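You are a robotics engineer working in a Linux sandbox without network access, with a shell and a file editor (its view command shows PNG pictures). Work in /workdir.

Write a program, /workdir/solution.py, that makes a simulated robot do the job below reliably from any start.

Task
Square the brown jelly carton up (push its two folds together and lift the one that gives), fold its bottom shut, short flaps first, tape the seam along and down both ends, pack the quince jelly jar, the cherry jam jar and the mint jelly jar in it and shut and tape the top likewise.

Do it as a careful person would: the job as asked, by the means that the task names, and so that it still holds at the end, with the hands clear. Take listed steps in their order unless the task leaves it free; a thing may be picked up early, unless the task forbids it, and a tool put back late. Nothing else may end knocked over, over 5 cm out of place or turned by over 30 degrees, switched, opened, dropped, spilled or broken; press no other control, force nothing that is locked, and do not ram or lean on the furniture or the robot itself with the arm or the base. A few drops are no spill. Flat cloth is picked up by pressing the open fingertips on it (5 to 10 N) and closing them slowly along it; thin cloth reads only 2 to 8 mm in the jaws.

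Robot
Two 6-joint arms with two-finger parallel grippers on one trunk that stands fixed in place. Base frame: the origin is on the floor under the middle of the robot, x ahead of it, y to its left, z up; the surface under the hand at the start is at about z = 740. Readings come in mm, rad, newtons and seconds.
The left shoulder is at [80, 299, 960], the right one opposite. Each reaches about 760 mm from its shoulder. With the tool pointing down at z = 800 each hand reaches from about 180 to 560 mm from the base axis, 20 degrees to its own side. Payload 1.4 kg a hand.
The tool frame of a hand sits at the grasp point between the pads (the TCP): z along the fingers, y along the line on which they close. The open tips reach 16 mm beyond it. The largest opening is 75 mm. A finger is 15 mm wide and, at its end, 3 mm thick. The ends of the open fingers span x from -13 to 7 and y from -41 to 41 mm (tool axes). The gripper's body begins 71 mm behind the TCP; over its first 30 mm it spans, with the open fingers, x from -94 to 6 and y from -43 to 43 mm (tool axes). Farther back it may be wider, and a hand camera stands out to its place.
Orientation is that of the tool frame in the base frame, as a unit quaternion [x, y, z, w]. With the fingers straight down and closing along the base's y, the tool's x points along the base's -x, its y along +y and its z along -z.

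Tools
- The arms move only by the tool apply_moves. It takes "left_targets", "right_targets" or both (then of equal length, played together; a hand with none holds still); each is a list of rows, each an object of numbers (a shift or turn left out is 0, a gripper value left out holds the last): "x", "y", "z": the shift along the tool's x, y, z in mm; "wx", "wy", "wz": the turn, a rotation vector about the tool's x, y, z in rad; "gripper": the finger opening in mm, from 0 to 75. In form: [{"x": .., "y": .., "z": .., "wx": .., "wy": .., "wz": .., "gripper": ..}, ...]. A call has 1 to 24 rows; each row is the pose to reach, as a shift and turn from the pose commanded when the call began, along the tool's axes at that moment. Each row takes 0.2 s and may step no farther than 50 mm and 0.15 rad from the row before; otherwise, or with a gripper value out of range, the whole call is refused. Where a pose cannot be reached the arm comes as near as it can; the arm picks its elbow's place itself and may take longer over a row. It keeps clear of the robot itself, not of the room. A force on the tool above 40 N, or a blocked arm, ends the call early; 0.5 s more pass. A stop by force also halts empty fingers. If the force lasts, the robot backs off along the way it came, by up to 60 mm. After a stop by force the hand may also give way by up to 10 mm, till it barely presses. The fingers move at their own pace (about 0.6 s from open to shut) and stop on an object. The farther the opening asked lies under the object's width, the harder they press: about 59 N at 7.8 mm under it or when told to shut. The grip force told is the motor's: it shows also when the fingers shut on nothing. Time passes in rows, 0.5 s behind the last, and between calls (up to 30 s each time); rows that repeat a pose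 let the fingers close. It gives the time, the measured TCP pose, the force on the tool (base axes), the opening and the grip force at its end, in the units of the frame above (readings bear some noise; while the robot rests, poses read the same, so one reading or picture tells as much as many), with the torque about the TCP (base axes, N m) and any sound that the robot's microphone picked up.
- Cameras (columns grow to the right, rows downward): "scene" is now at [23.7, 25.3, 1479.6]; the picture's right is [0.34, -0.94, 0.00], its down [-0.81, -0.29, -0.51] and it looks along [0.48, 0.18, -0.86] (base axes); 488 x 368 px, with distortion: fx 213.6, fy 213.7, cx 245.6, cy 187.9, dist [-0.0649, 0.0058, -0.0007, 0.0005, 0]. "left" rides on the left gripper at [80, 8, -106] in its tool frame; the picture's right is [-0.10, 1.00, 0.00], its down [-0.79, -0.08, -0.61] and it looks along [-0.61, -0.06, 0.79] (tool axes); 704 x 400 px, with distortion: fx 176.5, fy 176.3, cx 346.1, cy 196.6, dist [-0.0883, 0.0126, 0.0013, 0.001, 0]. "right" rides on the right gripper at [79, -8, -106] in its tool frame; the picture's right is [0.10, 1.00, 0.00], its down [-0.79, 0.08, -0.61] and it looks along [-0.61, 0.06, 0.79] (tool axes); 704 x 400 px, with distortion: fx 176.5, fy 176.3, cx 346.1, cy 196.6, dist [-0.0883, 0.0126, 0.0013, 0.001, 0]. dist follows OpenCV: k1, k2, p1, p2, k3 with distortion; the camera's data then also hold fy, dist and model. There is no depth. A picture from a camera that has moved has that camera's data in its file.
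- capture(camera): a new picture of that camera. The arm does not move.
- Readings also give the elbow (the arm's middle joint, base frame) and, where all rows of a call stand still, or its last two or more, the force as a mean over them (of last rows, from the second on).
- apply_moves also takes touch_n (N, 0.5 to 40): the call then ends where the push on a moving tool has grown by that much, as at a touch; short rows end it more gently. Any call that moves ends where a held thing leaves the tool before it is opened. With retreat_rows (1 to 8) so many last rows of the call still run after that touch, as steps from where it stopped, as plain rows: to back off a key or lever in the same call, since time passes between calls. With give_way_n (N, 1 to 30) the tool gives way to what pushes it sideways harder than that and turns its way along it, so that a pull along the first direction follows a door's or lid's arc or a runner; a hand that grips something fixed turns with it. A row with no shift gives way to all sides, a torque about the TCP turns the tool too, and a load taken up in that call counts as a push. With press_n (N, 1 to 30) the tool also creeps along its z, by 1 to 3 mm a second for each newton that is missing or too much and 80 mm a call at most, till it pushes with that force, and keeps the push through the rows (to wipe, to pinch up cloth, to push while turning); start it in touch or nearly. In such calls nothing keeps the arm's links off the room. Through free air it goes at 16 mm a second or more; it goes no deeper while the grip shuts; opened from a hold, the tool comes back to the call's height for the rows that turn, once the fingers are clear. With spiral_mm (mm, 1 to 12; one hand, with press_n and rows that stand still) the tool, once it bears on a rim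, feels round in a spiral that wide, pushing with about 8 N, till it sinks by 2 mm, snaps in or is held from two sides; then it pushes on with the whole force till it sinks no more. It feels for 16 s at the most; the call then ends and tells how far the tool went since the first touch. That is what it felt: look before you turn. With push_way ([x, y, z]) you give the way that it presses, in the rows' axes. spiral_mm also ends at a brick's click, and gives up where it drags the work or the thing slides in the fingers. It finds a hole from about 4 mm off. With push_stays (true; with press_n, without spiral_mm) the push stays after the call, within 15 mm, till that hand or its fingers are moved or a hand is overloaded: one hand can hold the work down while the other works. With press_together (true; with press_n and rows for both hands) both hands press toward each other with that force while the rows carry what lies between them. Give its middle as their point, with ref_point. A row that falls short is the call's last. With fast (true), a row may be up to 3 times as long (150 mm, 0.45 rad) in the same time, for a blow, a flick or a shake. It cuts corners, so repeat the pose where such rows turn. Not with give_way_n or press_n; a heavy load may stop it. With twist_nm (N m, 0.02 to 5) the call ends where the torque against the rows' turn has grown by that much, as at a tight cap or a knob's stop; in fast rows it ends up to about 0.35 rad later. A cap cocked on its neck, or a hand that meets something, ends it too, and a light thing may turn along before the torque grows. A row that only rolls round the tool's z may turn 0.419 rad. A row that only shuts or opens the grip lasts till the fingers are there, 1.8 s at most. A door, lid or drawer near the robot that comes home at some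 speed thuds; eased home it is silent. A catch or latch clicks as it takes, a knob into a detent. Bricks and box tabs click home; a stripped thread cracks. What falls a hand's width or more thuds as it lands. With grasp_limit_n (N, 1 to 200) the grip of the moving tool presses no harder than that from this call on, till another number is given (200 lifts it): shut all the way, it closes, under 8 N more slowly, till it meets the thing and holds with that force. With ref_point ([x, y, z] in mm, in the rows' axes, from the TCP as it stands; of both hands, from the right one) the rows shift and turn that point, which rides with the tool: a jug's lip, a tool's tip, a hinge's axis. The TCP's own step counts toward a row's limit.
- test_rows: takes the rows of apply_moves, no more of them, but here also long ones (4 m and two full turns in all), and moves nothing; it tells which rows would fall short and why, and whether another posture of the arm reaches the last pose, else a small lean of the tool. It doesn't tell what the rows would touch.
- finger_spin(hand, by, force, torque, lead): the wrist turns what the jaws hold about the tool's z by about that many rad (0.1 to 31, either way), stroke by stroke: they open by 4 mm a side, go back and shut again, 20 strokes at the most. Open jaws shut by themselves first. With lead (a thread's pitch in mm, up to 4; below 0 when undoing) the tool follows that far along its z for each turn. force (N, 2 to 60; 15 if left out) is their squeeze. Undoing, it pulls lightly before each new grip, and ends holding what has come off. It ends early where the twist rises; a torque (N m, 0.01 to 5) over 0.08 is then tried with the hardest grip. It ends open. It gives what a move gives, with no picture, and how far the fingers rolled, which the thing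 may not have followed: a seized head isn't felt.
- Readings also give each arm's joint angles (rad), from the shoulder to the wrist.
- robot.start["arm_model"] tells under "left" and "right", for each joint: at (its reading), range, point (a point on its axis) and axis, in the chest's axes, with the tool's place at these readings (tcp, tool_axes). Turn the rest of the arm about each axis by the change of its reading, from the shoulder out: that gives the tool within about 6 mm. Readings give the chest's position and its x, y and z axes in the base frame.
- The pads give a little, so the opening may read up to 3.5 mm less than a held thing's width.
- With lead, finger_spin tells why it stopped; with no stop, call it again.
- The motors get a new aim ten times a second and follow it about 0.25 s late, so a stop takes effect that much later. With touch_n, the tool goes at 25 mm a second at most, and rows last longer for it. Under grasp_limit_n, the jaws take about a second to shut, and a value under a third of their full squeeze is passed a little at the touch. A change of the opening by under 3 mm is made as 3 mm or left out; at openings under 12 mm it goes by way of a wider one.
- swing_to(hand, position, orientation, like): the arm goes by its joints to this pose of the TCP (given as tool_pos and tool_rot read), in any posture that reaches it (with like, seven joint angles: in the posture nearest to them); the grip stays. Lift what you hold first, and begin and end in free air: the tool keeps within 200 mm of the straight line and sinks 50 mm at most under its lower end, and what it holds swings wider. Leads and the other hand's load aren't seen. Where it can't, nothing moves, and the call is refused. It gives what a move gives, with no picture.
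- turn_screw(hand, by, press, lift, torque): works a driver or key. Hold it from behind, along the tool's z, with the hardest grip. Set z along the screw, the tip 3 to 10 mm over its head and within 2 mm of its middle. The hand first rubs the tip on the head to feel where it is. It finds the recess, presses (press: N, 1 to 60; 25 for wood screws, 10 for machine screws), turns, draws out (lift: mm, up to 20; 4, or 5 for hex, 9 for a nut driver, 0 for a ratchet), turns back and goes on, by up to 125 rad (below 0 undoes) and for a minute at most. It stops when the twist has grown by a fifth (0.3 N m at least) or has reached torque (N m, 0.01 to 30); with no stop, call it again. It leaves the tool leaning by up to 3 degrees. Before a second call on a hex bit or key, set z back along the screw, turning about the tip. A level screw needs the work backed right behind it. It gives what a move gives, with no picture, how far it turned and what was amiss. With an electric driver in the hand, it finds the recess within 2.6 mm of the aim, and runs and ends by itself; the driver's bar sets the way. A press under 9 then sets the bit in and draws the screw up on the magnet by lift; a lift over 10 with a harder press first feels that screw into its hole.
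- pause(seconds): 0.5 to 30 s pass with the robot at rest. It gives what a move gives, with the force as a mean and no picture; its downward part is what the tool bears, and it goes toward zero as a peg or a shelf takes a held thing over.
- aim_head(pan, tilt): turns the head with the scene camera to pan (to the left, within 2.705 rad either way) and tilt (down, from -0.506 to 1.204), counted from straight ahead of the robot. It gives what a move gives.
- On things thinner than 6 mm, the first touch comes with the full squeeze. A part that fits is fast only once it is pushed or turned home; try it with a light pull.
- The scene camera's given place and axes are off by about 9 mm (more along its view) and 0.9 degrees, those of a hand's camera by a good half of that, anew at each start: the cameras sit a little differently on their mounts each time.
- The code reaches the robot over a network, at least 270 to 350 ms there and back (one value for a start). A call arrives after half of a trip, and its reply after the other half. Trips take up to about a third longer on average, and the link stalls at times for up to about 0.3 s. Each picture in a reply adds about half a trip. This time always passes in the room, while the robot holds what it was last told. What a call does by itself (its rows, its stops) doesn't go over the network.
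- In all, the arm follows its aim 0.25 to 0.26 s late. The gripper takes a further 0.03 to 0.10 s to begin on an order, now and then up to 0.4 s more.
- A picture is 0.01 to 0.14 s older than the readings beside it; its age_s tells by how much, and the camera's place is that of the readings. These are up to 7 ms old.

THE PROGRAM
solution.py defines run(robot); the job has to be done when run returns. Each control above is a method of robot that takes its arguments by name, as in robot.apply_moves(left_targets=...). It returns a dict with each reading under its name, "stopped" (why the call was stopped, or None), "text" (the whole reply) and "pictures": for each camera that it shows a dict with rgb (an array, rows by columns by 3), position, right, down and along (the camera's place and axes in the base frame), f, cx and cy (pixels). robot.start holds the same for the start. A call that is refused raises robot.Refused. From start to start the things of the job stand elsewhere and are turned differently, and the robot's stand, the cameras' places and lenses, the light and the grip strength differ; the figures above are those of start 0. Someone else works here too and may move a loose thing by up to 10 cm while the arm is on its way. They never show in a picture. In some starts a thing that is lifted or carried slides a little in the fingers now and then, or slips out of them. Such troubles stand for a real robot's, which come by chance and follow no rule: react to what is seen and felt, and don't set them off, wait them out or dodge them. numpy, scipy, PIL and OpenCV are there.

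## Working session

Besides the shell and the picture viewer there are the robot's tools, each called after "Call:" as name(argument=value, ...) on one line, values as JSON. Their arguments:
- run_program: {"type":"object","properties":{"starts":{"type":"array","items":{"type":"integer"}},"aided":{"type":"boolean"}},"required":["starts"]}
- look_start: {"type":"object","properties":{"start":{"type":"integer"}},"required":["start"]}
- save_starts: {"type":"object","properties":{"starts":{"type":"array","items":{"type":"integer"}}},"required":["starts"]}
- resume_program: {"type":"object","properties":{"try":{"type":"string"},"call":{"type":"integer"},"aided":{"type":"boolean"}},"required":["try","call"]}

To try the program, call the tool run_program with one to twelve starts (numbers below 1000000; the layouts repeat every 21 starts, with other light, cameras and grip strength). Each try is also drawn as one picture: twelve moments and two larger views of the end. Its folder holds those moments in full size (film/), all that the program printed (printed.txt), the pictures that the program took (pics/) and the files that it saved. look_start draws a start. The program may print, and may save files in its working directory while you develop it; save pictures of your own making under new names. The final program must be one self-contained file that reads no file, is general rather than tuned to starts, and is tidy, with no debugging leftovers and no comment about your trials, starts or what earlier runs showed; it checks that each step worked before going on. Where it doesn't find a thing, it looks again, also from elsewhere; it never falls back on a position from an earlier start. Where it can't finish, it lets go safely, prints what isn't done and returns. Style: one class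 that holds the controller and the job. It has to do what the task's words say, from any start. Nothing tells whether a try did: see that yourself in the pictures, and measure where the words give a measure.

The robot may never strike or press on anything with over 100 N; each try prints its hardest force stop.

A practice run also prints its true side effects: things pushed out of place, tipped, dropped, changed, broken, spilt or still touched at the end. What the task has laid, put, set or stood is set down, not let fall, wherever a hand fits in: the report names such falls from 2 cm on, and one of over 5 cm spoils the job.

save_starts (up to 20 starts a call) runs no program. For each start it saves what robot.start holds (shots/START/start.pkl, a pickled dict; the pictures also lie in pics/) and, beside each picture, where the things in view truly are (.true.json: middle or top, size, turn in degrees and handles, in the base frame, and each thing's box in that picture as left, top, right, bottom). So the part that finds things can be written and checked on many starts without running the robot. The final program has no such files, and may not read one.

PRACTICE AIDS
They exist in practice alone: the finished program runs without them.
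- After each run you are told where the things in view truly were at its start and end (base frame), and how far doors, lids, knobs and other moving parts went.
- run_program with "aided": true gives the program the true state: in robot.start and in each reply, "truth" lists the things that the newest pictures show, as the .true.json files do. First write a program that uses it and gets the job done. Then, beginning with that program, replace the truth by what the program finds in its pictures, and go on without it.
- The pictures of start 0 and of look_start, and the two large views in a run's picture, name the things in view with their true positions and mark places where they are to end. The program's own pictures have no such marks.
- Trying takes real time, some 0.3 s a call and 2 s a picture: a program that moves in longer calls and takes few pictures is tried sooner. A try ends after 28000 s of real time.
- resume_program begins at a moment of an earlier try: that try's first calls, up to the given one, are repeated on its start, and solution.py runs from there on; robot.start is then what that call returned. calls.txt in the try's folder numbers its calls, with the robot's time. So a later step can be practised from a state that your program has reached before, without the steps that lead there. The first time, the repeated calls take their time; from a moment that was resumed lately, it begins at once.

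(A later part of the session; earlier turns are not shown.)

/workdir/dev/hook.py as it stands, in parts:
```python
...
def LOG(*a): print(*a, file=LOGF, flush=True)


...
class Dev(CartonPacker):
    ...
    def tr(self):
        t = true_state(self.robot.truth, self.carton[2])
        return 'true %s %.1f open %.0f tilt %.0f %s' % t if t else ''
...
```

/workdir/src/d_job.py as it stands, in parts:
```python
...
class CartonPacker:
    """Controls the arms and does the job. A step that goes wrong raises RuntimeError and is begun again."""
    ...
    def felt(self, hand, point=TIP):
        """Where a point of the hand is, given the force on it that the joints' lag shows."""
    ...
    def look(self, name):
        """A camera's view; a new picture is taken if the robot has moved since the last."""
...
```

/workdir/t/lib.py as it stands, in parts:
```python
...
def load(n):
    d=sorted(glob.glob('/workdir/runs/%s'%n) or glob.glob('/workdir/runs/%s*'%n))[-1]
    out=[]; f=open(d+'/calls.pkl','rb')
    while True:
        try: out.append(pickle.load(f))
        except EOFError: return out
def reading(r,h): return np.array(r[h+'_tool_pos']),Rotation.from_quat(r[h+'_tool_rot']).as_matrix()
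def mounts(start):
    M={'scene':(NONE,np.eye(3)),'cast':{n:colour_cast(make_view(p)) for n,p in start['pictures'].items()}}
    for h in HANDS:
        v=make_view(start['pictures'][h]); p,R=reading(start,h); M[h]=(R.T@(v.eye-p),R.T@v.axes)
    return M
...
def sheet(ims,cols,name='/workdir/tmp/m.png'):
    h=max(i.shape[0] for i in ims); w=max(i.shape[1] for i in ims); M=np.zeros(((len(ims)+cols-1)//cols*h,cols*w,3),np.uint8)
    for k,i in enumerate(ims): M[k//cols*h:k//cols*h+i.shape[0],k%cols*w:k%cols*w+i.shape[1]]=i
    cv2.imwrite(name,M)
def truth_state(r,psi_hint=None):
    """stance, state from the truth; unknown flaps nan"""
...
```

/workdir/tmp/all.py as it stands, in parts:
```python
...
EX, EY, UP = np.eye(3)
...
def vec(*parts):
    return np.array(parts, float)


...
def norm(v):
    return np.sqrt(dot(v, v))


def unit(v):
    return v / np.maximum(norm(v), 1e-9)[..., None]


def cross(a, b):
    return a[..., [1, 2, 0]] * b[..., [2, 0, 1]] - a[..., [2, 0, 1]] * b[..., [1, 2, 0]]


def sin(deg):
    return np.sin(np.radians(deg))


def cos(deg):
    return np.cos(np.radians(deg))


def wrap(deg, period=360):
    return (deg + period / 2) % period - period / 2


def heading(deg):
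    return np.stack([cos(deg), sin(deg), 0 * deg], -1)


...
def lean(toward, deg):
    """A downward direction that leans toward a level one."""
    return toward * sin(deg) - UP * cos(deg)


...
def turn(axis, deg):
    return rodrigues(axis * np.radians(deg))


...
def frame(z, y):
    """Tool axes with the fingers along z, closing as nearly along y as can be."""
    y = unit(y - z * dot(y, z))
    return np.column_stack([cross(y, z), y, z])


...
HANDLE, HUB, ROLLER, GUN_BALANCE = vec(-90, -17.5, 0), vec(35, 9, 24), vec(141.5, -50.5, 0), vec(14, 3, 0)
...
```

```bash
cd /workdir; cat > t/tr.py <<'E'
# tr.py RUN.. : the roller's true place across the seam along each taping
exec(open('/workdir/t/lib.py').read())
import re
ALL={'stilted':[],'upright':[]}
for run in sys.argv[1:]:
  for d in sorted(glob.glob('/workdir/runs/%s*'%run)):
    D=load(d.split('/')[-1]); log=open(d+'/log.txt').read()
    hubs=re.findall(r'hub_shift \[(.*)\]',log)
    caps=[m for m,(n,k,r) in enumerate(D) if n=='capture' and k['camera']=='right' and D[m-1][0]=='pause' and D[m-1][2]['right_finger_force']>40 and D[m-1][2]['right_tool_pos'][2]>950]
    for h,c in zip(hubs,caps):
        if norm(np.array(h.split(),float))>9: continue
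        out=[]; pts=[]
        for m in range(c+3,min(c+22,len(D))):
            n,k,r=D[m]
            if n!='apply_moves' or 'right_targets' not in k: continue
            g=[t for t in r['truth'] if 'gun' in t['name']]; st=truth_state(r,150)
            if not g or st[1] is None or 'tilt' not in g[0]: continue
            g=g[0]; p,R=reading(r,'right'); A=R@frame(lean(EX,20),-EY).T
            dd=heading(st[1][2]); ii=heading(st[1][2]+90)
            th=np.degrees(np.arctan2(-A[:,0]@dd,-A[2,0]))
            # lean of the gun's plane: from the tilt of its z, and, when it leans far, from its yaw
            a=g['tilt']-90; xi=-sin(a)*cos(th); zd=0
            if th>25:
                xi=np.tan(np.radians(wrap(g['yaw']-st[1][2]+180)))*-sin(th)
                zd=(xi+sin(a)*cos(th))/sin(th)
            z=unit(ii+zd*dd-sin(a)*UP); x=unit(lean(-dd,th)+xi*ii); y=np.cross(z,x)
            rol=np.array(g['centre'])+ROLLER[0]*x+ROLLER[1]*y
            rel=(rol-np.r_[st[1][:2],(866+52 if st[0]=='stilted' else 792+52)])@turn(UP,st[1][2])
            if rel[0]>160: break
            out.append('%d:%d'%(rel[0],round(rel[1]))); pts.append(rel)
            stance=st[0]
        print(d.split('/')[-1][4:],stance[:4],' '.join(out))
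E
python t/tr.py 079 073 2>&1 | cut -c1-250
```

```text
start41 stil -132:16 -123:17 -118:18 -111:35 -111:34 -126:62 -116:98 30:116 31:108 50:117 52:118 39:117 -10:115 -10:111 -11:113 -6:116
start41 stil -132:9 -123:9 -121:9 -99:2 -58:-1 -4:-1 40:9 57:6 58:5 58:5 58:5 58:5
start64 stil -140:2 -130:-1 -123:-1 -87:2 -54:0 0:-3 49:-1 99:-2 111:-5 132:-6 134:-6 126:-4 126:-5 129:-7
start64 upri -137:0 -129:-1 -123:0 -88:-1 -53:-1 0:-3 50:0 96:1 109:-2 133:-5 135:-5 127:-2 127:-4 130:-4
start66 stil -142:6 -132:5 -127:4 -84:6 -51:4 4:6 56:5 108:2 123:-2 142:-2 144:-6 135:0 135:-4 136:-4
start66 upri -140:5 -130:4 -123:1 -84:6 -51:5 3:4 56:8 106:8 122:2 144:1 145:-1 135:4 135:1 138:-2
start67 stil -154:6 -145:7 -139:5 -95:9 -63:8 -7:6 44:6 95:3 108:-1 129:1 131:-3 122:2 121:-5 123:-5
start67 upri -151:2 -144:4 -135:5 -96:4 -62:7 -9:5 42:6 93:6 108:3 130:-1 131:-2 122:2 121:-3 123:-3
start68 stil -146:6 -137:6 -131:8 -97:5 -61:4 -4:4 48:3 97:1 110:-1 133:-3 135:-5 129:-4 127:-6 130:-6
start75 stil -136:3 -126:2 -123:3 -99:4 -58:1 1:-2 45:3 99:-2 111:-3 133:-3 135:-7 133:-6 133:-8 135:-7
start75 upri -134:3 -127:3 -120:2 -83:3 -49:3 4:7 56:8 102:8 115:2 135:2 138:1 132:7 131:1 134:0
start76 stil -126:6 -120:5 -114:6 -91:4 -51:2 1:0 47:4 94:2 105:2 126:-1 131:-4 129:-2 129:-4 133:-6
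start76 upri -128:2 -118:6 -113:3 -83:2 -49:0 2:4 51:5 96:5 107:1 129:2 133:-2 129:2 129:0 132:1
start79 stil -146:8 -137:4 -129:7 -89:8 -56:6 -1:5 49:6 104:6 119:-2 140:-3 142:-4 132:1 131:-8 133:-7
start79 upri -144:3 -136:2 -131:3 -88:7 -54:7 1:6 54:7 105:7 120:1 144:-1 144:-1 132:0 132:-3 134:-3
start21 stil -144:5 -135:2 -133:3 -94:4 -60:3 -4:2 46:3 97:3 111:-1 133:-2 134:-2 129:-1 128:-4 130:-5
start21 upri -144:3 -134:2 -130:0 -89:3 -57:3 -1:2 49:5 97:7 115:0 137:0 138:1 128:4 128:-1 130:-3
start27 stil -146:4 -139:6 -131:5 -96:8 -58:9 -2:7 50:9 103:8 118:4 141:-1 140:1 133:3 132:-1 134:-1
start27 upri -145:2 -137:3 -131:1 -89:5 -57:5 1:9 53:8 102:8 117:0 141:1 142:0 133:3 132:-1 135:-1
start29 stil -138:7 -130:6 -124:7 -88:7 -53:8 1:6 56:6 104:6 118:0 139:-1 142:-2 136:2 136:-3 138:-4
start29 upri -136:4 -127:5 -125:6 -81:8 -48:8 4:8 56:11 105:11 120:3 144:2 144:2 136:5 136:2 138:1
start35 stil -152:8 -142:7 -136:7 -96:9 -63:8 -8:6 42:6 94:7 109:1 131:0 131:-1 125:-1 123:-3 125:-3
start35 upri -151:6 -142:5 -137:6 -94:9 -62:9 -6:8 45:10 95:10 110:4 134:3 134:3 125:6 124:2 126:1
start36 stil -144:1 -137:0 -136:4 -95:5 -62:3 -7:3 44:4 96:5 108:1 132:-1 133:0 128:-2 128:-4 130:-5
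start36 upri -146:2 -136:2 -131:-2 -91:3 -57:3 -4:4 48:5 97:7 114:0 135:-1 136:0 128:3 127:-2 130:-1
start38 stil -146:5 -139:5 -134:4 -90:7 -59:8 -2:5 47:4 100:4 116:-4 137:-3 137:-3 129:-4 127:-8 130:-8
start38 upri -147:5 -136:4 -132:1 -89:7 -55:6 -3:6 50:9 101:7 113:1 138:0 139:-1 129:2 128:0 132:-2
start40 stil -139:7 -131:7 -125:7 -95:8 -55:7 0:4 51:6 102:3 114:-1 136:-2 137:-4 135:-1 135:-6 138:-6
start40 upri -139:0 -129:2 -123:1 -88:1 -55:3 0:0 50:3 99:4 115:-3 137:-3 139:-3 135:-4 135:-4 138:-4
start54 stil -136:5 -125:3 -122:6 -94:5 -54:3 -1:3 49:4 100:2 111:-1 132:-2 134:-3 132:-2 132:-4 134:-4
start54 upri -133:4 -124:3 -120:3 -83:4 -50:4 2:6 54:9 101:9 113:4 136:3 138:1 131:4 131:2 134:1
```

```bash
cd /workdir; sed -e "s/out.append('%d:%d'%(rel\[0\],round(rel\[1\])))/out.append('%d:%d:%d(%d)'%(rel[0],round(rel[1]),round(rel[2]),len(k['right_targets'])))/" -e 's/min(c+22,len(D))/min(c+9,len(D))/' t/tr.py > t/tr2.py; python t/tr2.py 079 073| cut -c1-200; ls runs/079_start41/ runs/079_start41/film | head -60
```

```text
start41 stil -132:16:-41(3) -123:17:-40(2) -118:18:18(20) -111:35:-10(20) -111:34:-7(9)
start41 stil -132:9:-39(3) -123:9:-38(2) -121:9:27(20) -99:2:15(20) -58:-1:15(8)
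start64 stil -140:2:-40(3) -130:-1:-41(2) -123:-1:21(20) -87:2:14(20) -54:0:14(9)
start64 upri -137:0:-46(3) -129:-1:-44(2) -123:0:14(20) -88:-1:15(20) -53:-1:14(9)
start66 stil -142:6:-41(3) -132:5:-41(2) -127:4:29(20) -84:6:14(20) -51:4:14(9)
start66 upri -140:5:-44(3) -130:4:-44(2) -123:1:15(20) -84:6:14(20) -51:5:14(9)
start67 stil -154:6:-49(3) -145:7:-50(2) -139:5:15(20) -95:9:10(20) -63:8:10(9)
start67 upri -151:2:-50(3) -144:4:-51(2) -135:5:9(20) -96:4:10(20) -62:7:10(9)
start68 stil -146:6:-49(3) -137:6:-50(2) -131:8:17(20) -97:5:12(20) -61:4:13(9)
start75 stil -136:3:-42(3) -126:2:-41(2) -123:3:21(20) -99:4:15(20) -58:1:17(9)
start75 upri -134:3:-39(3) -127:3:-38(2) -120:2:19(20) -83:3:16(20) -49:3:16(9)
start76 stil -126:6:-37(2) -120:5:-39(2) -114:6:28(20) -91:4:17(20) -51:2:17(9)
start76 upri -128:2:-35(2) -118:6:-38(2) -113:3:20(20) -83:2:18(20) -49:0:17(9)
start79 stil -146:8:-47(3) -137:4:-47(2) -129:7:24(20) -89:8:12(20) -56:6:12(9)
start79 upri -144:3:-47(3) -136:2:-46(2) -131:3:16(20) -88:7:12(20) -54:7:12(9)
start21 stil -144:5:-49(3) -135:2:-47(2) -133:3:22(20) -94:4:12(20) -60:3:12(9)
start21 upri -144:3:-47(3) -134:2:-48(2) -130:0:13(20) -89:3:12(20) -57:3:12(9)
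start27 stil -146:4:-48(3) -139:6:-46(2) -131:5:21(20) -96:8:13(20) -58:9:13(9)
start27 upri -145:2:-45(3) -137:3:-44(2) -131:1:15(20) -89:5:12(20) -57:5:13(9)
start29 stil -138:7:-42(3) -130:6:-41(2) -124:7:26(20) -88:7:15(20) -53:8:14(9)
start29 upri -136:4:-40(3) -127:5:-40(2) -125:6:21(20) -81:8:15(20) -48:8:14(9)
start35 stil -152:8:-51(3) -142:7:-49(2) -136:7:14(20) -96:9:10(20) -63:8:11(9)
start35 upri -151:6:-49(3) -142:5:-48(2) -137:6:12(20) -94:9:11(20) -62:9:11(9)
start36 stil -144:1:-47(3) -137:0:-47(2) -136:4:22(20) -95:5:12(20) -62:3:12(9)
start36 upri -146:2:-47(3) -136:2:-48(2) -131:-2:11(20) -91:3:13(20) -57:3:13(9)
start38 stil -146:5:-45(3) -139:5:-45(2) -134:4:24(20) -90:7:12(20) -59:8:12(9)
start38 upri -147:5:-46(3) -136:4:-46(2) -132:1:15(20) -89:7:12(20) -55:6:12(9)
start40 stil -139:7:-42(3) -131:7:-42(2) -125:7:22(20) -95:8:15(20) -55:7:15(9)
start40 upri -139:0:-42(2) -129:2:-43(2) -123:1:18(20) -88:1:16(20) -55:3:15(9)
start54 stil -136:5:-41(3) -125:3:-40(2) -122:6:25(20) -94:5:15(20) -54:3:15(9)
start54 upri -133:4:-40(3) -124:3:-39(2) -120:3:19(20) -83:4:16(20) -50:4:15(9)
runs/079_start41/:
calls.pkl
calls.txt
film
film.png
log.txt
map.png
pics
printed.txt
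solution.py
state_00.pkl
state_01.pkl
state_02.pkl
state_03.pkl
state_04.pkl
state_05.pkl
state_06.pkl
state_07.pkl
state_08.pkl
state_09.pkl
state_10.pkl
state_11.pkl

runs/079_start41/film:
00_0s.png
01_60s.png
02_133s.png
03_275s.png
04_401s.png
05_462s.png
06_557s.png
07_624s.png
08_767s.png
09_803s.png
10_832s.png
11_924s.png
```

```bash
cd /workdir; cat build.sh; cat > tmp/pre41.py <<'E'
_follow = job.follow
def follow(hand, *ways, **o):
    if hand == 'right' and len(ways) == 9 and o.get('step') == 5:
        for w in ways:
            _follow(hand, w, **o)
            g = [t for t in job.robot.truth if 'gun' in t['name']]
            LOG('ROW', job.robot.n, (w.p + w.R @ w.point).round(), 'felt', job.felt('right', w.point).round(), job.reading['right_ft_force'], g and (g[0]['centre'], g[0]['yaw'], g[0].get('tilt')), 'rip' in job.reading['text'], job.tr())
            job.look('left'); job.look('scene')
        raise SystemExit
    _follow(hand, *ways, **o)
job.follow = follow
E
./build.sh dev "LAST=11; TRIES=1; VERBOSE=(10,); RESUME=('079',10); PRE=open('/workdir/tmp/pre41.py').read()"; grep -n '^315\b\|^ *315' runs/079_start41/calls.txt | cut -c1-200
```

```text
#!/bin/bash
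# build.sh final | build.sh dev "LAST=5; RESUME=('063_start6',3); VERBOSE=(6,)"
cd /workdir; cat src/a_geometry.py src/b_vision.py src/c_ways.py src/d_job.py src/e_steps.py > solution.py
if [ "$1" = dev ]; then cat dev/hook.py >> solution.py; echo "LAST=99; RESUME=None; VERBOSE=(); $2" >> solution.py; fi
python3 -m py_compile solution.py; wc -l solution.py
2220 solution.py
315:315 602.9 s capture
```

Call:
resume_program(try="079_start41", call=315, aided=true)

```text
start 41: the program crashed; ended at 603 s after 0 calls; force stops 0; side effects: none; picture: runs/080_start41/film.png
truly, at the start (base frame, mm): quince jelly jar middle [413.0, 246.0, 776.0], turned 89.0 degrees; brown jelly carton inside top [442.0, 114.0, 818.0], turned -139.0 degrees; cherry jam jar middle [569.0, 252.0, 776.0], turned 93.0 degrees; mint jelly jar middle [303.0, -209.0, 776.0], turned 171.0 degrees; brown jelly carton back wall middle [359.0, -18.0, 751.0], turned to 178.0 degrees (shut 90.0, open 0.0); brown jelly carton back bottom flap middle [300.0, 48.0, 751.0], turned to 0.0 degrees (shut 90.0, open 0.0); brown jelly carton front bottom flap middle [413.0, 147.0, 742.0], turned to 0.0 degrees (shut 90.0, open 0.0); brown jelly carton left bottom flap middle [442.0, 167.0, 748.0], turned to 0.0 degrees (shut 90.0, open 0.0); brown jelly carton back top flap middle [417.0, -85.0, 751.0], turned to 0.0 degrees (shut 90.0, open 0.0); brown jelly carton left wall middle [498.0, 104.0, 748.0], turned to 2.0 degrees (shut 90.0, open 0.0); brown jelly carton left top flap middle [554.0, 40.0, 748.0], turned to 0.0 degrees (shut 90.0, open 0.0)
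truly, at the end (base frame, mm): brown jelly carton middle [316.0, -11.0, 866.0], turned -91.0 degrees; quince jelly jar middle [335.0, 536.0, 776.0], turned 139.0 degrees; brown jelly carton inside top [393.0, -12.0, 911.0], turned -91.0 degrees; cherry jam jar middle [454.0, 511.0, 776.0], turned 126.0 degrees; mint jelly jar middle [224.0, -545.0, 776.0], turned 77.0 degrees; brown jelly carton right wall middle [392.0, -124.0, 866.0], turned to 90.3 degrees (shut 90.0, open 0.0); brown jelly carton left wall middle [395.0, 100.0, 866.0], turned to 90.3 degrees (shut 90.0, open 0.0); brown jelly carton right bottom flap middle [392.0, -85.0, 911.0], turned to 93.0 degrees (shut 90.0, open 0.0); blue tape gun middle [564.0, -468.0, 769.0], turned 44.0 degrees; brown jelly carton left bottom flap middle [394.0, 62.0, 911.0], turned to 93.0 degrees (shut 90.0, open 0.0); brown jelly carton right top flap middle [391.0, -124.0, 782.0], turned to -0.0 degrees (shut 90.0, open 0.0); brown jelly carton left top flap middle [395.0, 100.0, 782.0], turned to 0.0 degrees (shut 90.0, open 0.0); brown jelly carton front bottom flap middle [317.0, -11.0, 955.0], turned to 1.2 degrees (shut 90.0, open 0.0)
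truly, parts that move: brown jelly carton back wall turns from 90 (shut) to 0 (open) degrees: 178 at the start, 45 to 178 on the way, 89.7 at the end; brown jelly carton back bottom flap turns from 90 (shut) to 0 (open) degrees: 0 at the start, 0 to 0 on the way, 0 at the end; brown jelly carton front bottom flap turns from 90 (shut) to 0 (open) degrees: 0 at the start, 0 to 3 on the way, 1.2 at the end; brown jelly carton left bottom flap turns from 90 (shut) to 0 (open) degrees: 0 at the start, 0 to 155.5 on the way, 93 at the end; brown jelly carton back top flap turns from 90 (shut) to 0 (open) degrees: 0 at the start, 0 to 0.6 on the way, 0.6 at the end; brown jelly carton left wall turns from 90 (shut) to 0 (open) degrees: 2 at the start, 2 to 135 on the way, 90.3 at the end; brown jelly carton left top flap turns from 90 (shut) to 0 (open) degrees: 0 at the start, 0 to 0 on the way, 0 at the end; brown jelly carton right bottom flap turns from 90 (shut) to 0 (open) degrees: 93 at the start, 93 to 93 on the way, 93 at the end
Traceback (most recent call last):
  File "solution.py", line 2211, in run
    job.work(first, LAST)
    ~~~~~~~~^^^^^^^^^^^^^
  File "solution.py", line 2177, in work
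    trouble = self.attempt(*step)
  File "solution.py", line 2183, in attempt
    pickle.dump(({k: v for k, v in self.__dict__.items() if k != 'robot'}, self.robot.n), open('state_%02d.pkl' % self.index, 'wb'))
    ~~~~~~~~~~~^^^^^^^^^^^^^^^^^^^^^^^^^^^^^^^^^^^^^^^^^^^^^^^^^^^^^^^^^^^^^^^^^^^^^^^^^^^^^^^^^^^^^^^^^^^^^^^^^^^^^^^^^^^^^^^^^^^^^
_pickle.PicklingError: Can't pickle <function follow at 0x7f50d9551ee0>: import of module '<run_path>' failed
```

```bash
cd /workdir; cat > tmp/pre41.py <<'E'
def follow(job, hand, *ways, **o):
    if hand == 'right' and len(ways) == 9 and o.get('step') == 5:
        for w in ways:
            CartonPacker.follow(job, hand, w, **o)
            g = [t for t in job.robot.truth if 'gun' in t['name']]
            LOG('ROW', job.robot.n, (w.p + w.R @ w.point).round(), 'felt', job.felt('right', w.point).round(), job.reading['right_ft_force'], g and (g[0]['centre'], g[0]['yaw'], g[0].get('tilt')), 'rip' in job.reading['text'], job.tr())
            job.look('left'); job.look('scene')
        job.withdraw = None; raise KeyboardInterrupt
    CartonPacker.follow(job, hand, *ways, **o)
Dev.follow = follow
E
./build.sh dev "LAST=11; TRIES=1; VERBOSE=(10,); RESUME=('079',10); PRE='''$(cat tmp/pre41.py)'''"
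```

```text
2229 solution.py
```

Call:
resume_program(try="079_start41", call=315, aided=true)

```text
start 41: the program did not end by itself; ended at 720 s after 79 calls; force stops 0; side effects: jelly carton back bottom is still touched; jelly carton front bottom is still touched; porch tape gun is still touched; picture: runs/081_start41/film.png
truly, at the start (base frame, mm): quince jelly jar middle [413.0, 246.0, 776.0], turned 89.0 degrees; brown jelly carton inside top [442.0, 114.0, 818.0], turned -139.0 degrees; cherry jam jar middle [569.0, 252.0, 776.0], turned 93.0 degrees; mint jelly jar middle [303.0, -209.0, 776.0], turned 171.0 degrees; brown jelly carton back wall middle [359.0, -18.0, 751.0], turned to 178.0 degrees (shut 90.0, open 0.0); brown jelly carton back bottom flap middle [300.0, 48.0, 751.0], turned to 0.0 degrees (shut 90.0, open 0.0); brown jelly carton front bottom flap middle [413.0, 147.0, 742.0], turned to 0.0 degrees (shut 90.0, open 0.0); brown jelly carton left bottom flap middle [442.0, 167.0, 748.0], turned to 0.0 degrees (shut 90.0, open 0.0); brown jelly carton back top flap middle [417.0, -85.0, 751.0], turned to 0.0 degrees (shut 90.0, open 0.0); brown jelly carton left wall middle [498.0, 104.0, 748.0], turned to 2.0 degrees (shut 90.0, open 0.0); brown jelly carton left top flap middle [554.0, 40.0, 748.0], turned to 0.0 degrees (shut 90.0, open 0.0)
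truly, at the end (base frame, mm): brown jelly carton middle [394.0, -58.0, 866.0], turned -30.0 degrees; quince jelly jar middle [335.0, 536.0, 776.0], turned 139.0 degrees; brown jelly carton inside top [433.0, 8.0, 911.0], turned -30.0 degrees; cherry jam jar middle [454.0, 511.0, 776.0], turned 126.0 degrees; mint jelly jar middle [224.0, -545.0, 776.0], turned 77.0 degrees; brown jelly carton left bottom flap middle [371.0, 42.0, 911.0], turned to 92.9 degrees (shut 90.0, open 0.0); brown jelly carton back bottom flap middle [458.0, 38.0, 917.0], turned to 90.4 degrees (shut 90.0, open 0.0); brown jelly carton front bottom flap middle [414.0, -25.0, 917.0], turned to 90.4 degrees (shut 90.0, open 0.0); blue tape gun middle [516.0, -57.0, 1077.0], turned -25.0 degrees; brown jelly carton left wall middle [339.0, 63.0, 866.0], turned to 87.4 degrees (shut 90.0, open 0.0); brown jelly carton back wall middle [477.0, 71.0, 866.0], turned to 92.6 degrees (shut 90.0, open 0.0); brown jelly carton left top flap middle [339.0, 63.0, 781.0], turned to 0.0 degrees (shut 90.0, open 0.0); brown jelly carton back top flap middle [477.0, 71.0, 778.0], turned to 0.9 degrees (shut 90.0, open 0.0); brown jelly carton front top flap middle [395.0, -58.0, 778.0], turned to 0.5 degrees (shut 90.0, open 0.0); carton leaflet middle [832.0, -59.0, 873.0], turned -101.0 degrees
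truly, parts that move: brown jelly carton back wall turns from 90 (shut) to 0 (open) degrees: 178 at the start, 89.7 to 178 on the way, 92.6 at the end; brown jelly carton back bottom flap turns from 90 (shut) to 0 (open) degrees: 0 at the start, 0 to 90.4 on the way, 90.4 at the end; brown jelly carton front bottom flap turns from 90 (shut) to 0 (open) degrees: 0 at the start, 0 to 90.4 on the way, 90.4 at the end; brown jelly carton left bottom flap turns from 90 (shut) to 0 (open) degrees: 0 at the start, 0 to 93 on the way, 92.9 at the end; brown jelly carton back top flap turns from 90 (shut) to 0 (open) degrees: 0 at the start, -0.3 to 3.4 on the way, 0.9 at the end; brown jelly carton left wall turns from 90 (shut) to 0 (open) degrees: 2 at the start, 2 to 90.3 on the way, 87.4 at the end; brown jelly carton left top flap turns from 90 (shut) to 0 (open) degrees: 0 at the start, 0 to 0 on the way, 0 at the end; brown jelly carton right wall turns from 90 (shut) to 0 (open) degrees: 90.3 at the start, 87.4 to 90.3 on the way, 87.4 at the end
Traceback (most recent call last):
  File "solution.py", line 2211, in run
    job.work(first, LAST)
    ~~~~~~~~^^^^^^^^^^^^^
  File "solution.py", line 2177, in work
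    trouble = self.attempt(*step)
  File "solution.py", line 2186, in attempt
    return super().attempt(self.logged(step), *a)
           ~~~~~~~~~~~~~~~^^^^^^^^^^^^^^^^^^^^^^^
  File "solution.py", line 2038, in attempt
    trouble = failure(step, *arguments)
  File "solution.py", line 865, in failure
    action(*arguments, **options)
    ~~~~~~^^^^^^^^^^^^^^^^^^^^^^^
  File "solution.py", line 2189, in f
    try: step(*a)
         ~~~~^^^^
  File "solution.py", line 1942, in seal
    self.tape()
    ~~~~~~~~~^^
  File "solution.py", line 1976, in tape
    run(FIRST_END)
    ~~~^^^^^^^^^^^
  File "solution.py", line 1961, in run
    self.follow('right', *[roll(*row) for row in group], step=5, swing=0.06)
    ~~~~~~~~~~~^^^^^^^^^^^^^^^^^^^^^^^^^^^^^^^^^^^^^^^^^^^^^^^^^^^^^^^^^^^^^
  File "<string>", line 8, in follow
KeyboardInterrupt
```

```bash
cd /workdir; grep -E "ROW|hub_shift|measure" runs/081_start41/log.txt | cut -c1-200; python - <<'E'
exec(open('/workdir/t/lib.py').read())
D=load('081_start41')
caps=[m for m,(n,k,r) in enumerate(D) if n=='capture' and k['camera']=='left'][-9:]
ims=[]
for m in caps[1:7]:
    im=D[m][2]['pictures']['left']['rgb'][...,::-1].copy(); cv2.putText(im,str(m),(5,15),0,.5,(0,0,255),1); ims.append(im)
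sheet(ims,2)
E
```

```text
  #315 measure scene 0.97 stilted [398.   -5.6  89.7  89.9] | true [392.7 -12.  866.4] 89.1 open 90 tilt 0 fb=1 rb=93 lb=93
  #323 measure scene 0.85 stilted [446.2  10.  149.3  91.6] | true [435.4   4.4 866.1] 149.0 open 87 tilt 0 fb=1 lb=92
  hub_shift [ 0.9 -2.6 -5.3]
ROW 359 [548. -62. 872.] felt [542. -60. 873.] [8.7, -0.1, -1.4] ([597.0, -110.0, 1004.0], 145.0, 91) True true [435.7   6.5 866.2] 150.0 open 87 tilt 0 fb=90 rb=92 bb=90 lb=92
ROW 363 [548. -62. 872.] felt [542. -61. 875.] [10.8, -3.6, -1.7] ([597.0, -110.0, 1006.0], 143.0, 91) True true [435.8   6.6 866.3] 150.0 open 87 tilt 0 fb=90 rb=92 bb=90 lb=92
ROW 367 [548. -62. 911.] felt [542. -61. 913.] [2.0, -2.4, -6.3] ([596.0, -110.0, 1044.0], 144.0, 91) True true [435.4   6.6 866.3] 149.8 open 87 tilt 0 fb=90 rb=92 bb=90 lb=92
ROW 371 [548. -62. 913.] felt [550. -63. 917.] [-10.3, -0.4, -8.9] ([600.0, -110.0, 1050.0], 141.0, 91) True true [435.4   6.6 866.3] 149.8 open 87 tilt 0 fb=90 rb=92 bb=90 lb=92
ROW 375 [550. -64. 937.] felt [551. -63. 940.] [10.3, 0.6, 1.3] ([597.0, -111.0, 1072.0], 138.0, 91) True true [435.4   6.6 866.3] 149.8 open 87 tilt 0 fb=90 rb=92 bb=90 lb=92
ROW 379 [528. -50. 937.] felt [528. -49. 937.] [8.0, 2.6, -1.1] ([567.0, -88.0, 1079.0], 97.0, 91) True true [435.4   6.6 866.3] 149.8 open 87 tilt 0 fb=90 rb=92 bb=90 lb=92
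ROW 383 [528. -50. 932.] felt [529. -51. 929.] [-4.1, -1.1, -7.7] ([567.0, -88.0, 1071.0], 87.0, 91) True true [435.4   6.6 866.3] 149.8 open 87 tilt 0 fb=90 rb=92 bb=90 lb=92
ROW 387 [528. -50. 932.] felt [530. -51. 930.] [8.5, 1.2, 3.3] ([567.0, -89.0, 1071.0], 73.0, 91) True true [435.4   6.6 866.3] 149.8 open 87 tilt 0 fb=90 rb=92 bb=90 lb=92
ROW 391 [482. -23. 932.] felt [493. -27. 930.] [3.8, 0.8, 1.2] ([516.0, -57.0, 1077.0], -25.0, 91) True true [435.4   6.6 866.3] 149.8 open 87 tilt 0 fb=90 rb=92 bb=90 lb=92
```

View /workdir/tmp/m.png

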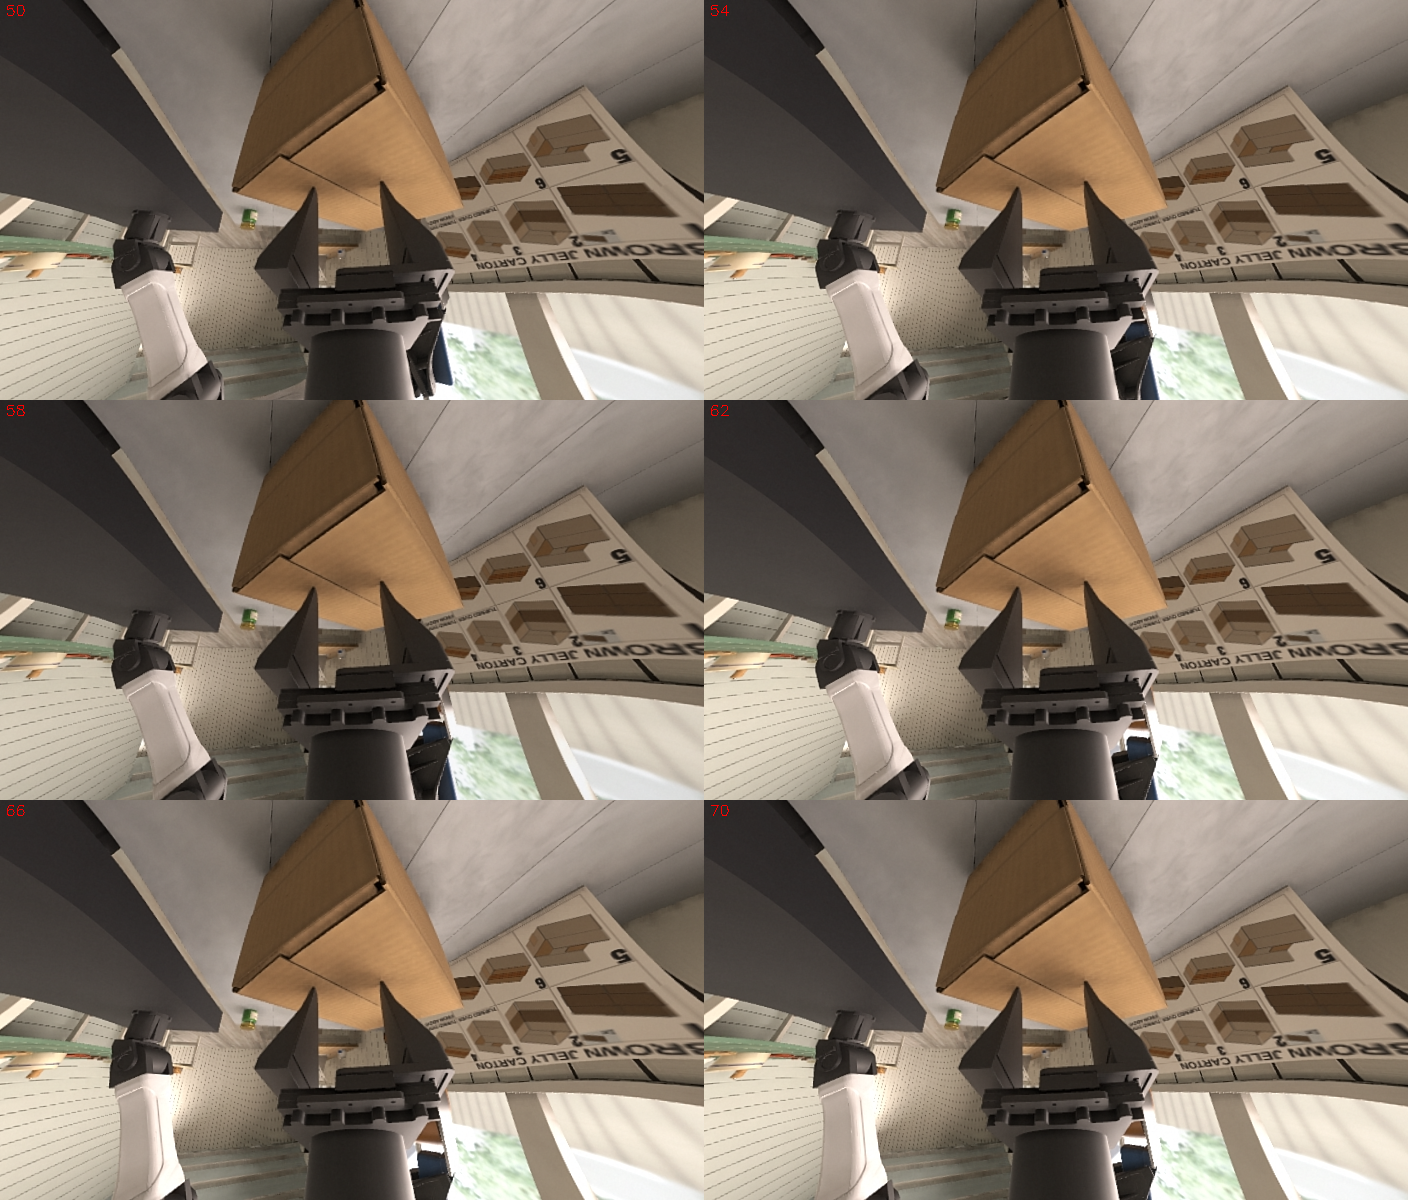

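```bash
cd /workdir; python - <<'E'
exec(open('/workdir/t/lib.py').read())
D=load('081_start41')
for m,(n,k,r) in enumerate(D):
    if 'heard' in r['text']: print(m,n,[l for l in r['text'].split('\n') if 'heard' in l])
print([k for k in D[-1][2]], [k for k in D[-4][2]])
for run,a,b in (('079_start41',358,362),('079_start41',448,452),('079_start76',309,313)):
  D=load(run)
  for m in range(a,b):
    n,k,r=D[m]
    if 'right_targets' not in k: continue
    p0,R0=reading(D[m-1][2],'right')
    print(run,m,'read',np.round(reading(r,'right')[0]),r['right_ft_force'],np.round(r['right_joint angles'],2).tolist(),r['right_moment'])
    if m==a+1 or m==a+2: print('   ',' '.join('%d/%d'%((R0@vec(t['x'],t['y'],t['z']))@heading(149),(R0@vec(t['x'],t['y'],t['z']))[2]) for t in k['right_targets']))
E
```

```text
76 apply_moves ['heard: rip']
['stopped', 'text', 'taken', 'truth', 'pictures'] ['stopped', 'text', 'clock', 'left_tool_pos', 'left_tool_rot', 'left_ft_force', 'left_moment', 'left_grip_width', 'left_finger_force', 'left_joint angles', 'left_elbow', 'right_tool_pos', 'right_tool_rot', 'right_ft_force', 'right_moment', 'right_grip_width', 'right_finger_force', 'right_joint angles', 'right_elbow', "right joints allow a turn about the tool's z of", 'chest position', 'chest axes', 'head pan, tilt', 'heard', 'truth', 'pictures']
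079_start41 358 read [ 612. -101. 1042.] [4.0, 0.4, -3.2] [0.14, 0.71, 0.0, 0.99, 0.48, 0.73, -0.22] [0.06, 0.05, 0.0]
079_start41 359 read [ 605.  -98. 1102.] [-8.0, -1.1, -9.3] [0.16, 0.75, 0.0, 0.68, 0.74, 0.75, -0.23] [0.14, -0.02, 0.04]
    8/-1 16/-3 36/-9 56/-13 55/-7 55/-2 54/2 54/7 54/12 54/17 53/22 53/27 37/30 20/34 4/39 4/44 4/48 4/52 5/57 5/61
079_start41 360 read [ 561.  -79. 1080.] [5.5, -1.5, -2.5] [0.27, 0.43, 0.0, 1.25, 0.47, 1.0, -0.34] [-0.16, -0.26, 0.11]
    0/4 4/5 8/6 12/7 16/8 20/9 24/10 29/11 33/12 37/13 41/13 41/1 41/-13 41/-28 46/-28 50/-27 55/-27 60/-26 65/-26 69/-25
079_start41 361 read [ 539.  -67. 1084.] [7.4, -2.7, -2.7] [0.35, 0.3, 0.0, 1.43, 0.36, 1.13, -0.39] [-0.36, -0.62, 0.2]
079_start41 448 read [ 595.  -86. 1041.] [3.2, 0.2, -3.7] [0.2, 0.57, 0.0, 1.24, 0.3, 0.86, -0.12] [0.02, 0.07, 0.05]
079_start41 449 read [ 587.  -82. 1108.] [-9.1, -2.1, -10.2] [0.22, 0.56, 0.0, 0.99, 0.54, 0.88, -0.13] [0.08, -0.02, 0.02]
    8/-1 16/-3 36/-9 55/-13 55/-8 55/-3 54/1 54/6 54/11 53/16 53/21 52/26 28/32 3/40 3/44 4/49 4/53 4/58 4/62 5/66
079_start41 450 read [ 538.  -45. 1108.] [-0.4, -3.2, 0.2] [0.38, 0.31, 0.0, 1.36, 0.35, 1.14, -0.22] [-0.17, 0.14, 0.09]
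    4/0 8/1 12/2 16/3 20/4 25/5 29/6 33/7 37/8 41/9 42/-3 43/-20 43/-36 48/-36 53/-35 57/-35 62/-34 67/-34 71/-34 76/-33
079_start41 451 read [ 504.  -17. 1110.] [3.8, 1.0, 0.9] [0.48, 0.23, 0.0, 1.46, 0.31, 1.22, -0.22] [0.02, 0.05, 0.03]
079_start76 309 read [ 614. -103. 1040.] [5.6, -0.9, -2.2] [0.14, 0.73, 0.0, 0.95, 0.52, 0.74, -0.21] [0.03, 0.09, 0.02]
079_start76 310 read [ 603.  -99. 1110.] [3.5, -0.1, -0.9] [0.16, 0.76, 0.0, 0.61, 0.8, 0.76, -0.22] [0.04, 0.17, -0.02]
    8/-1 17/-2 37/-7 56/-11 56/-6 56/-1 55/3 55/8 55/13 55/18 54/23 54/28 38/31 21/35 5/40 5/45 6/49 6/53 6/57 6/62
079_start76 311 read [ 553.  -67. 1104.] [2.4, -0.5, 1.5] [0.29, 0.4, 0.0, 1.23, 0.47, 0.98, -0.28] [-0.09, 0.18, -0.01]
    0/4 4/5 8/6 12/6 16/7 20/8 24/9 28/10 32/11 36/12 41/13 40/0 40/-14 40/-28 44/-28 49/-27 54/-27 58/-27 63/-26 68/-26
079_start76 312 read [ 513.  -43. 1104.] [3.5, 0.5, 1.2] [0.38, 0.27, 0.0, 1.4, 0.4, 1.05, -0.28] [0.04, 0.1, 0.02]
```

```bash
cd /workdir; python - <<'E'
exec(open('/workdir/t/lib.py').read())
D=load('081_start41')
caps=[m for m,(n,k,r) in enumerate(D) if n=='capture' and k['camera']=='scene'][-9:]
ims=[]
for m in (caps[0],caps[4]):
    im=D[m][2]['pictures']['scene']['rgb'][...,::-1].copy(); im=cv2.resize(im[40:260,160:380],None,fx=3.2,fy=3.2,interpolation=cv2.INTER_CUBIC); cv2.putText(im,str(m),(5,15),0,.5,(0,0,255),1); ims.append(im)
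sheet(ims,2)
print(D[76][2]['heard'],D[75][2].get('heard'))
E
```

```text
rip None
```

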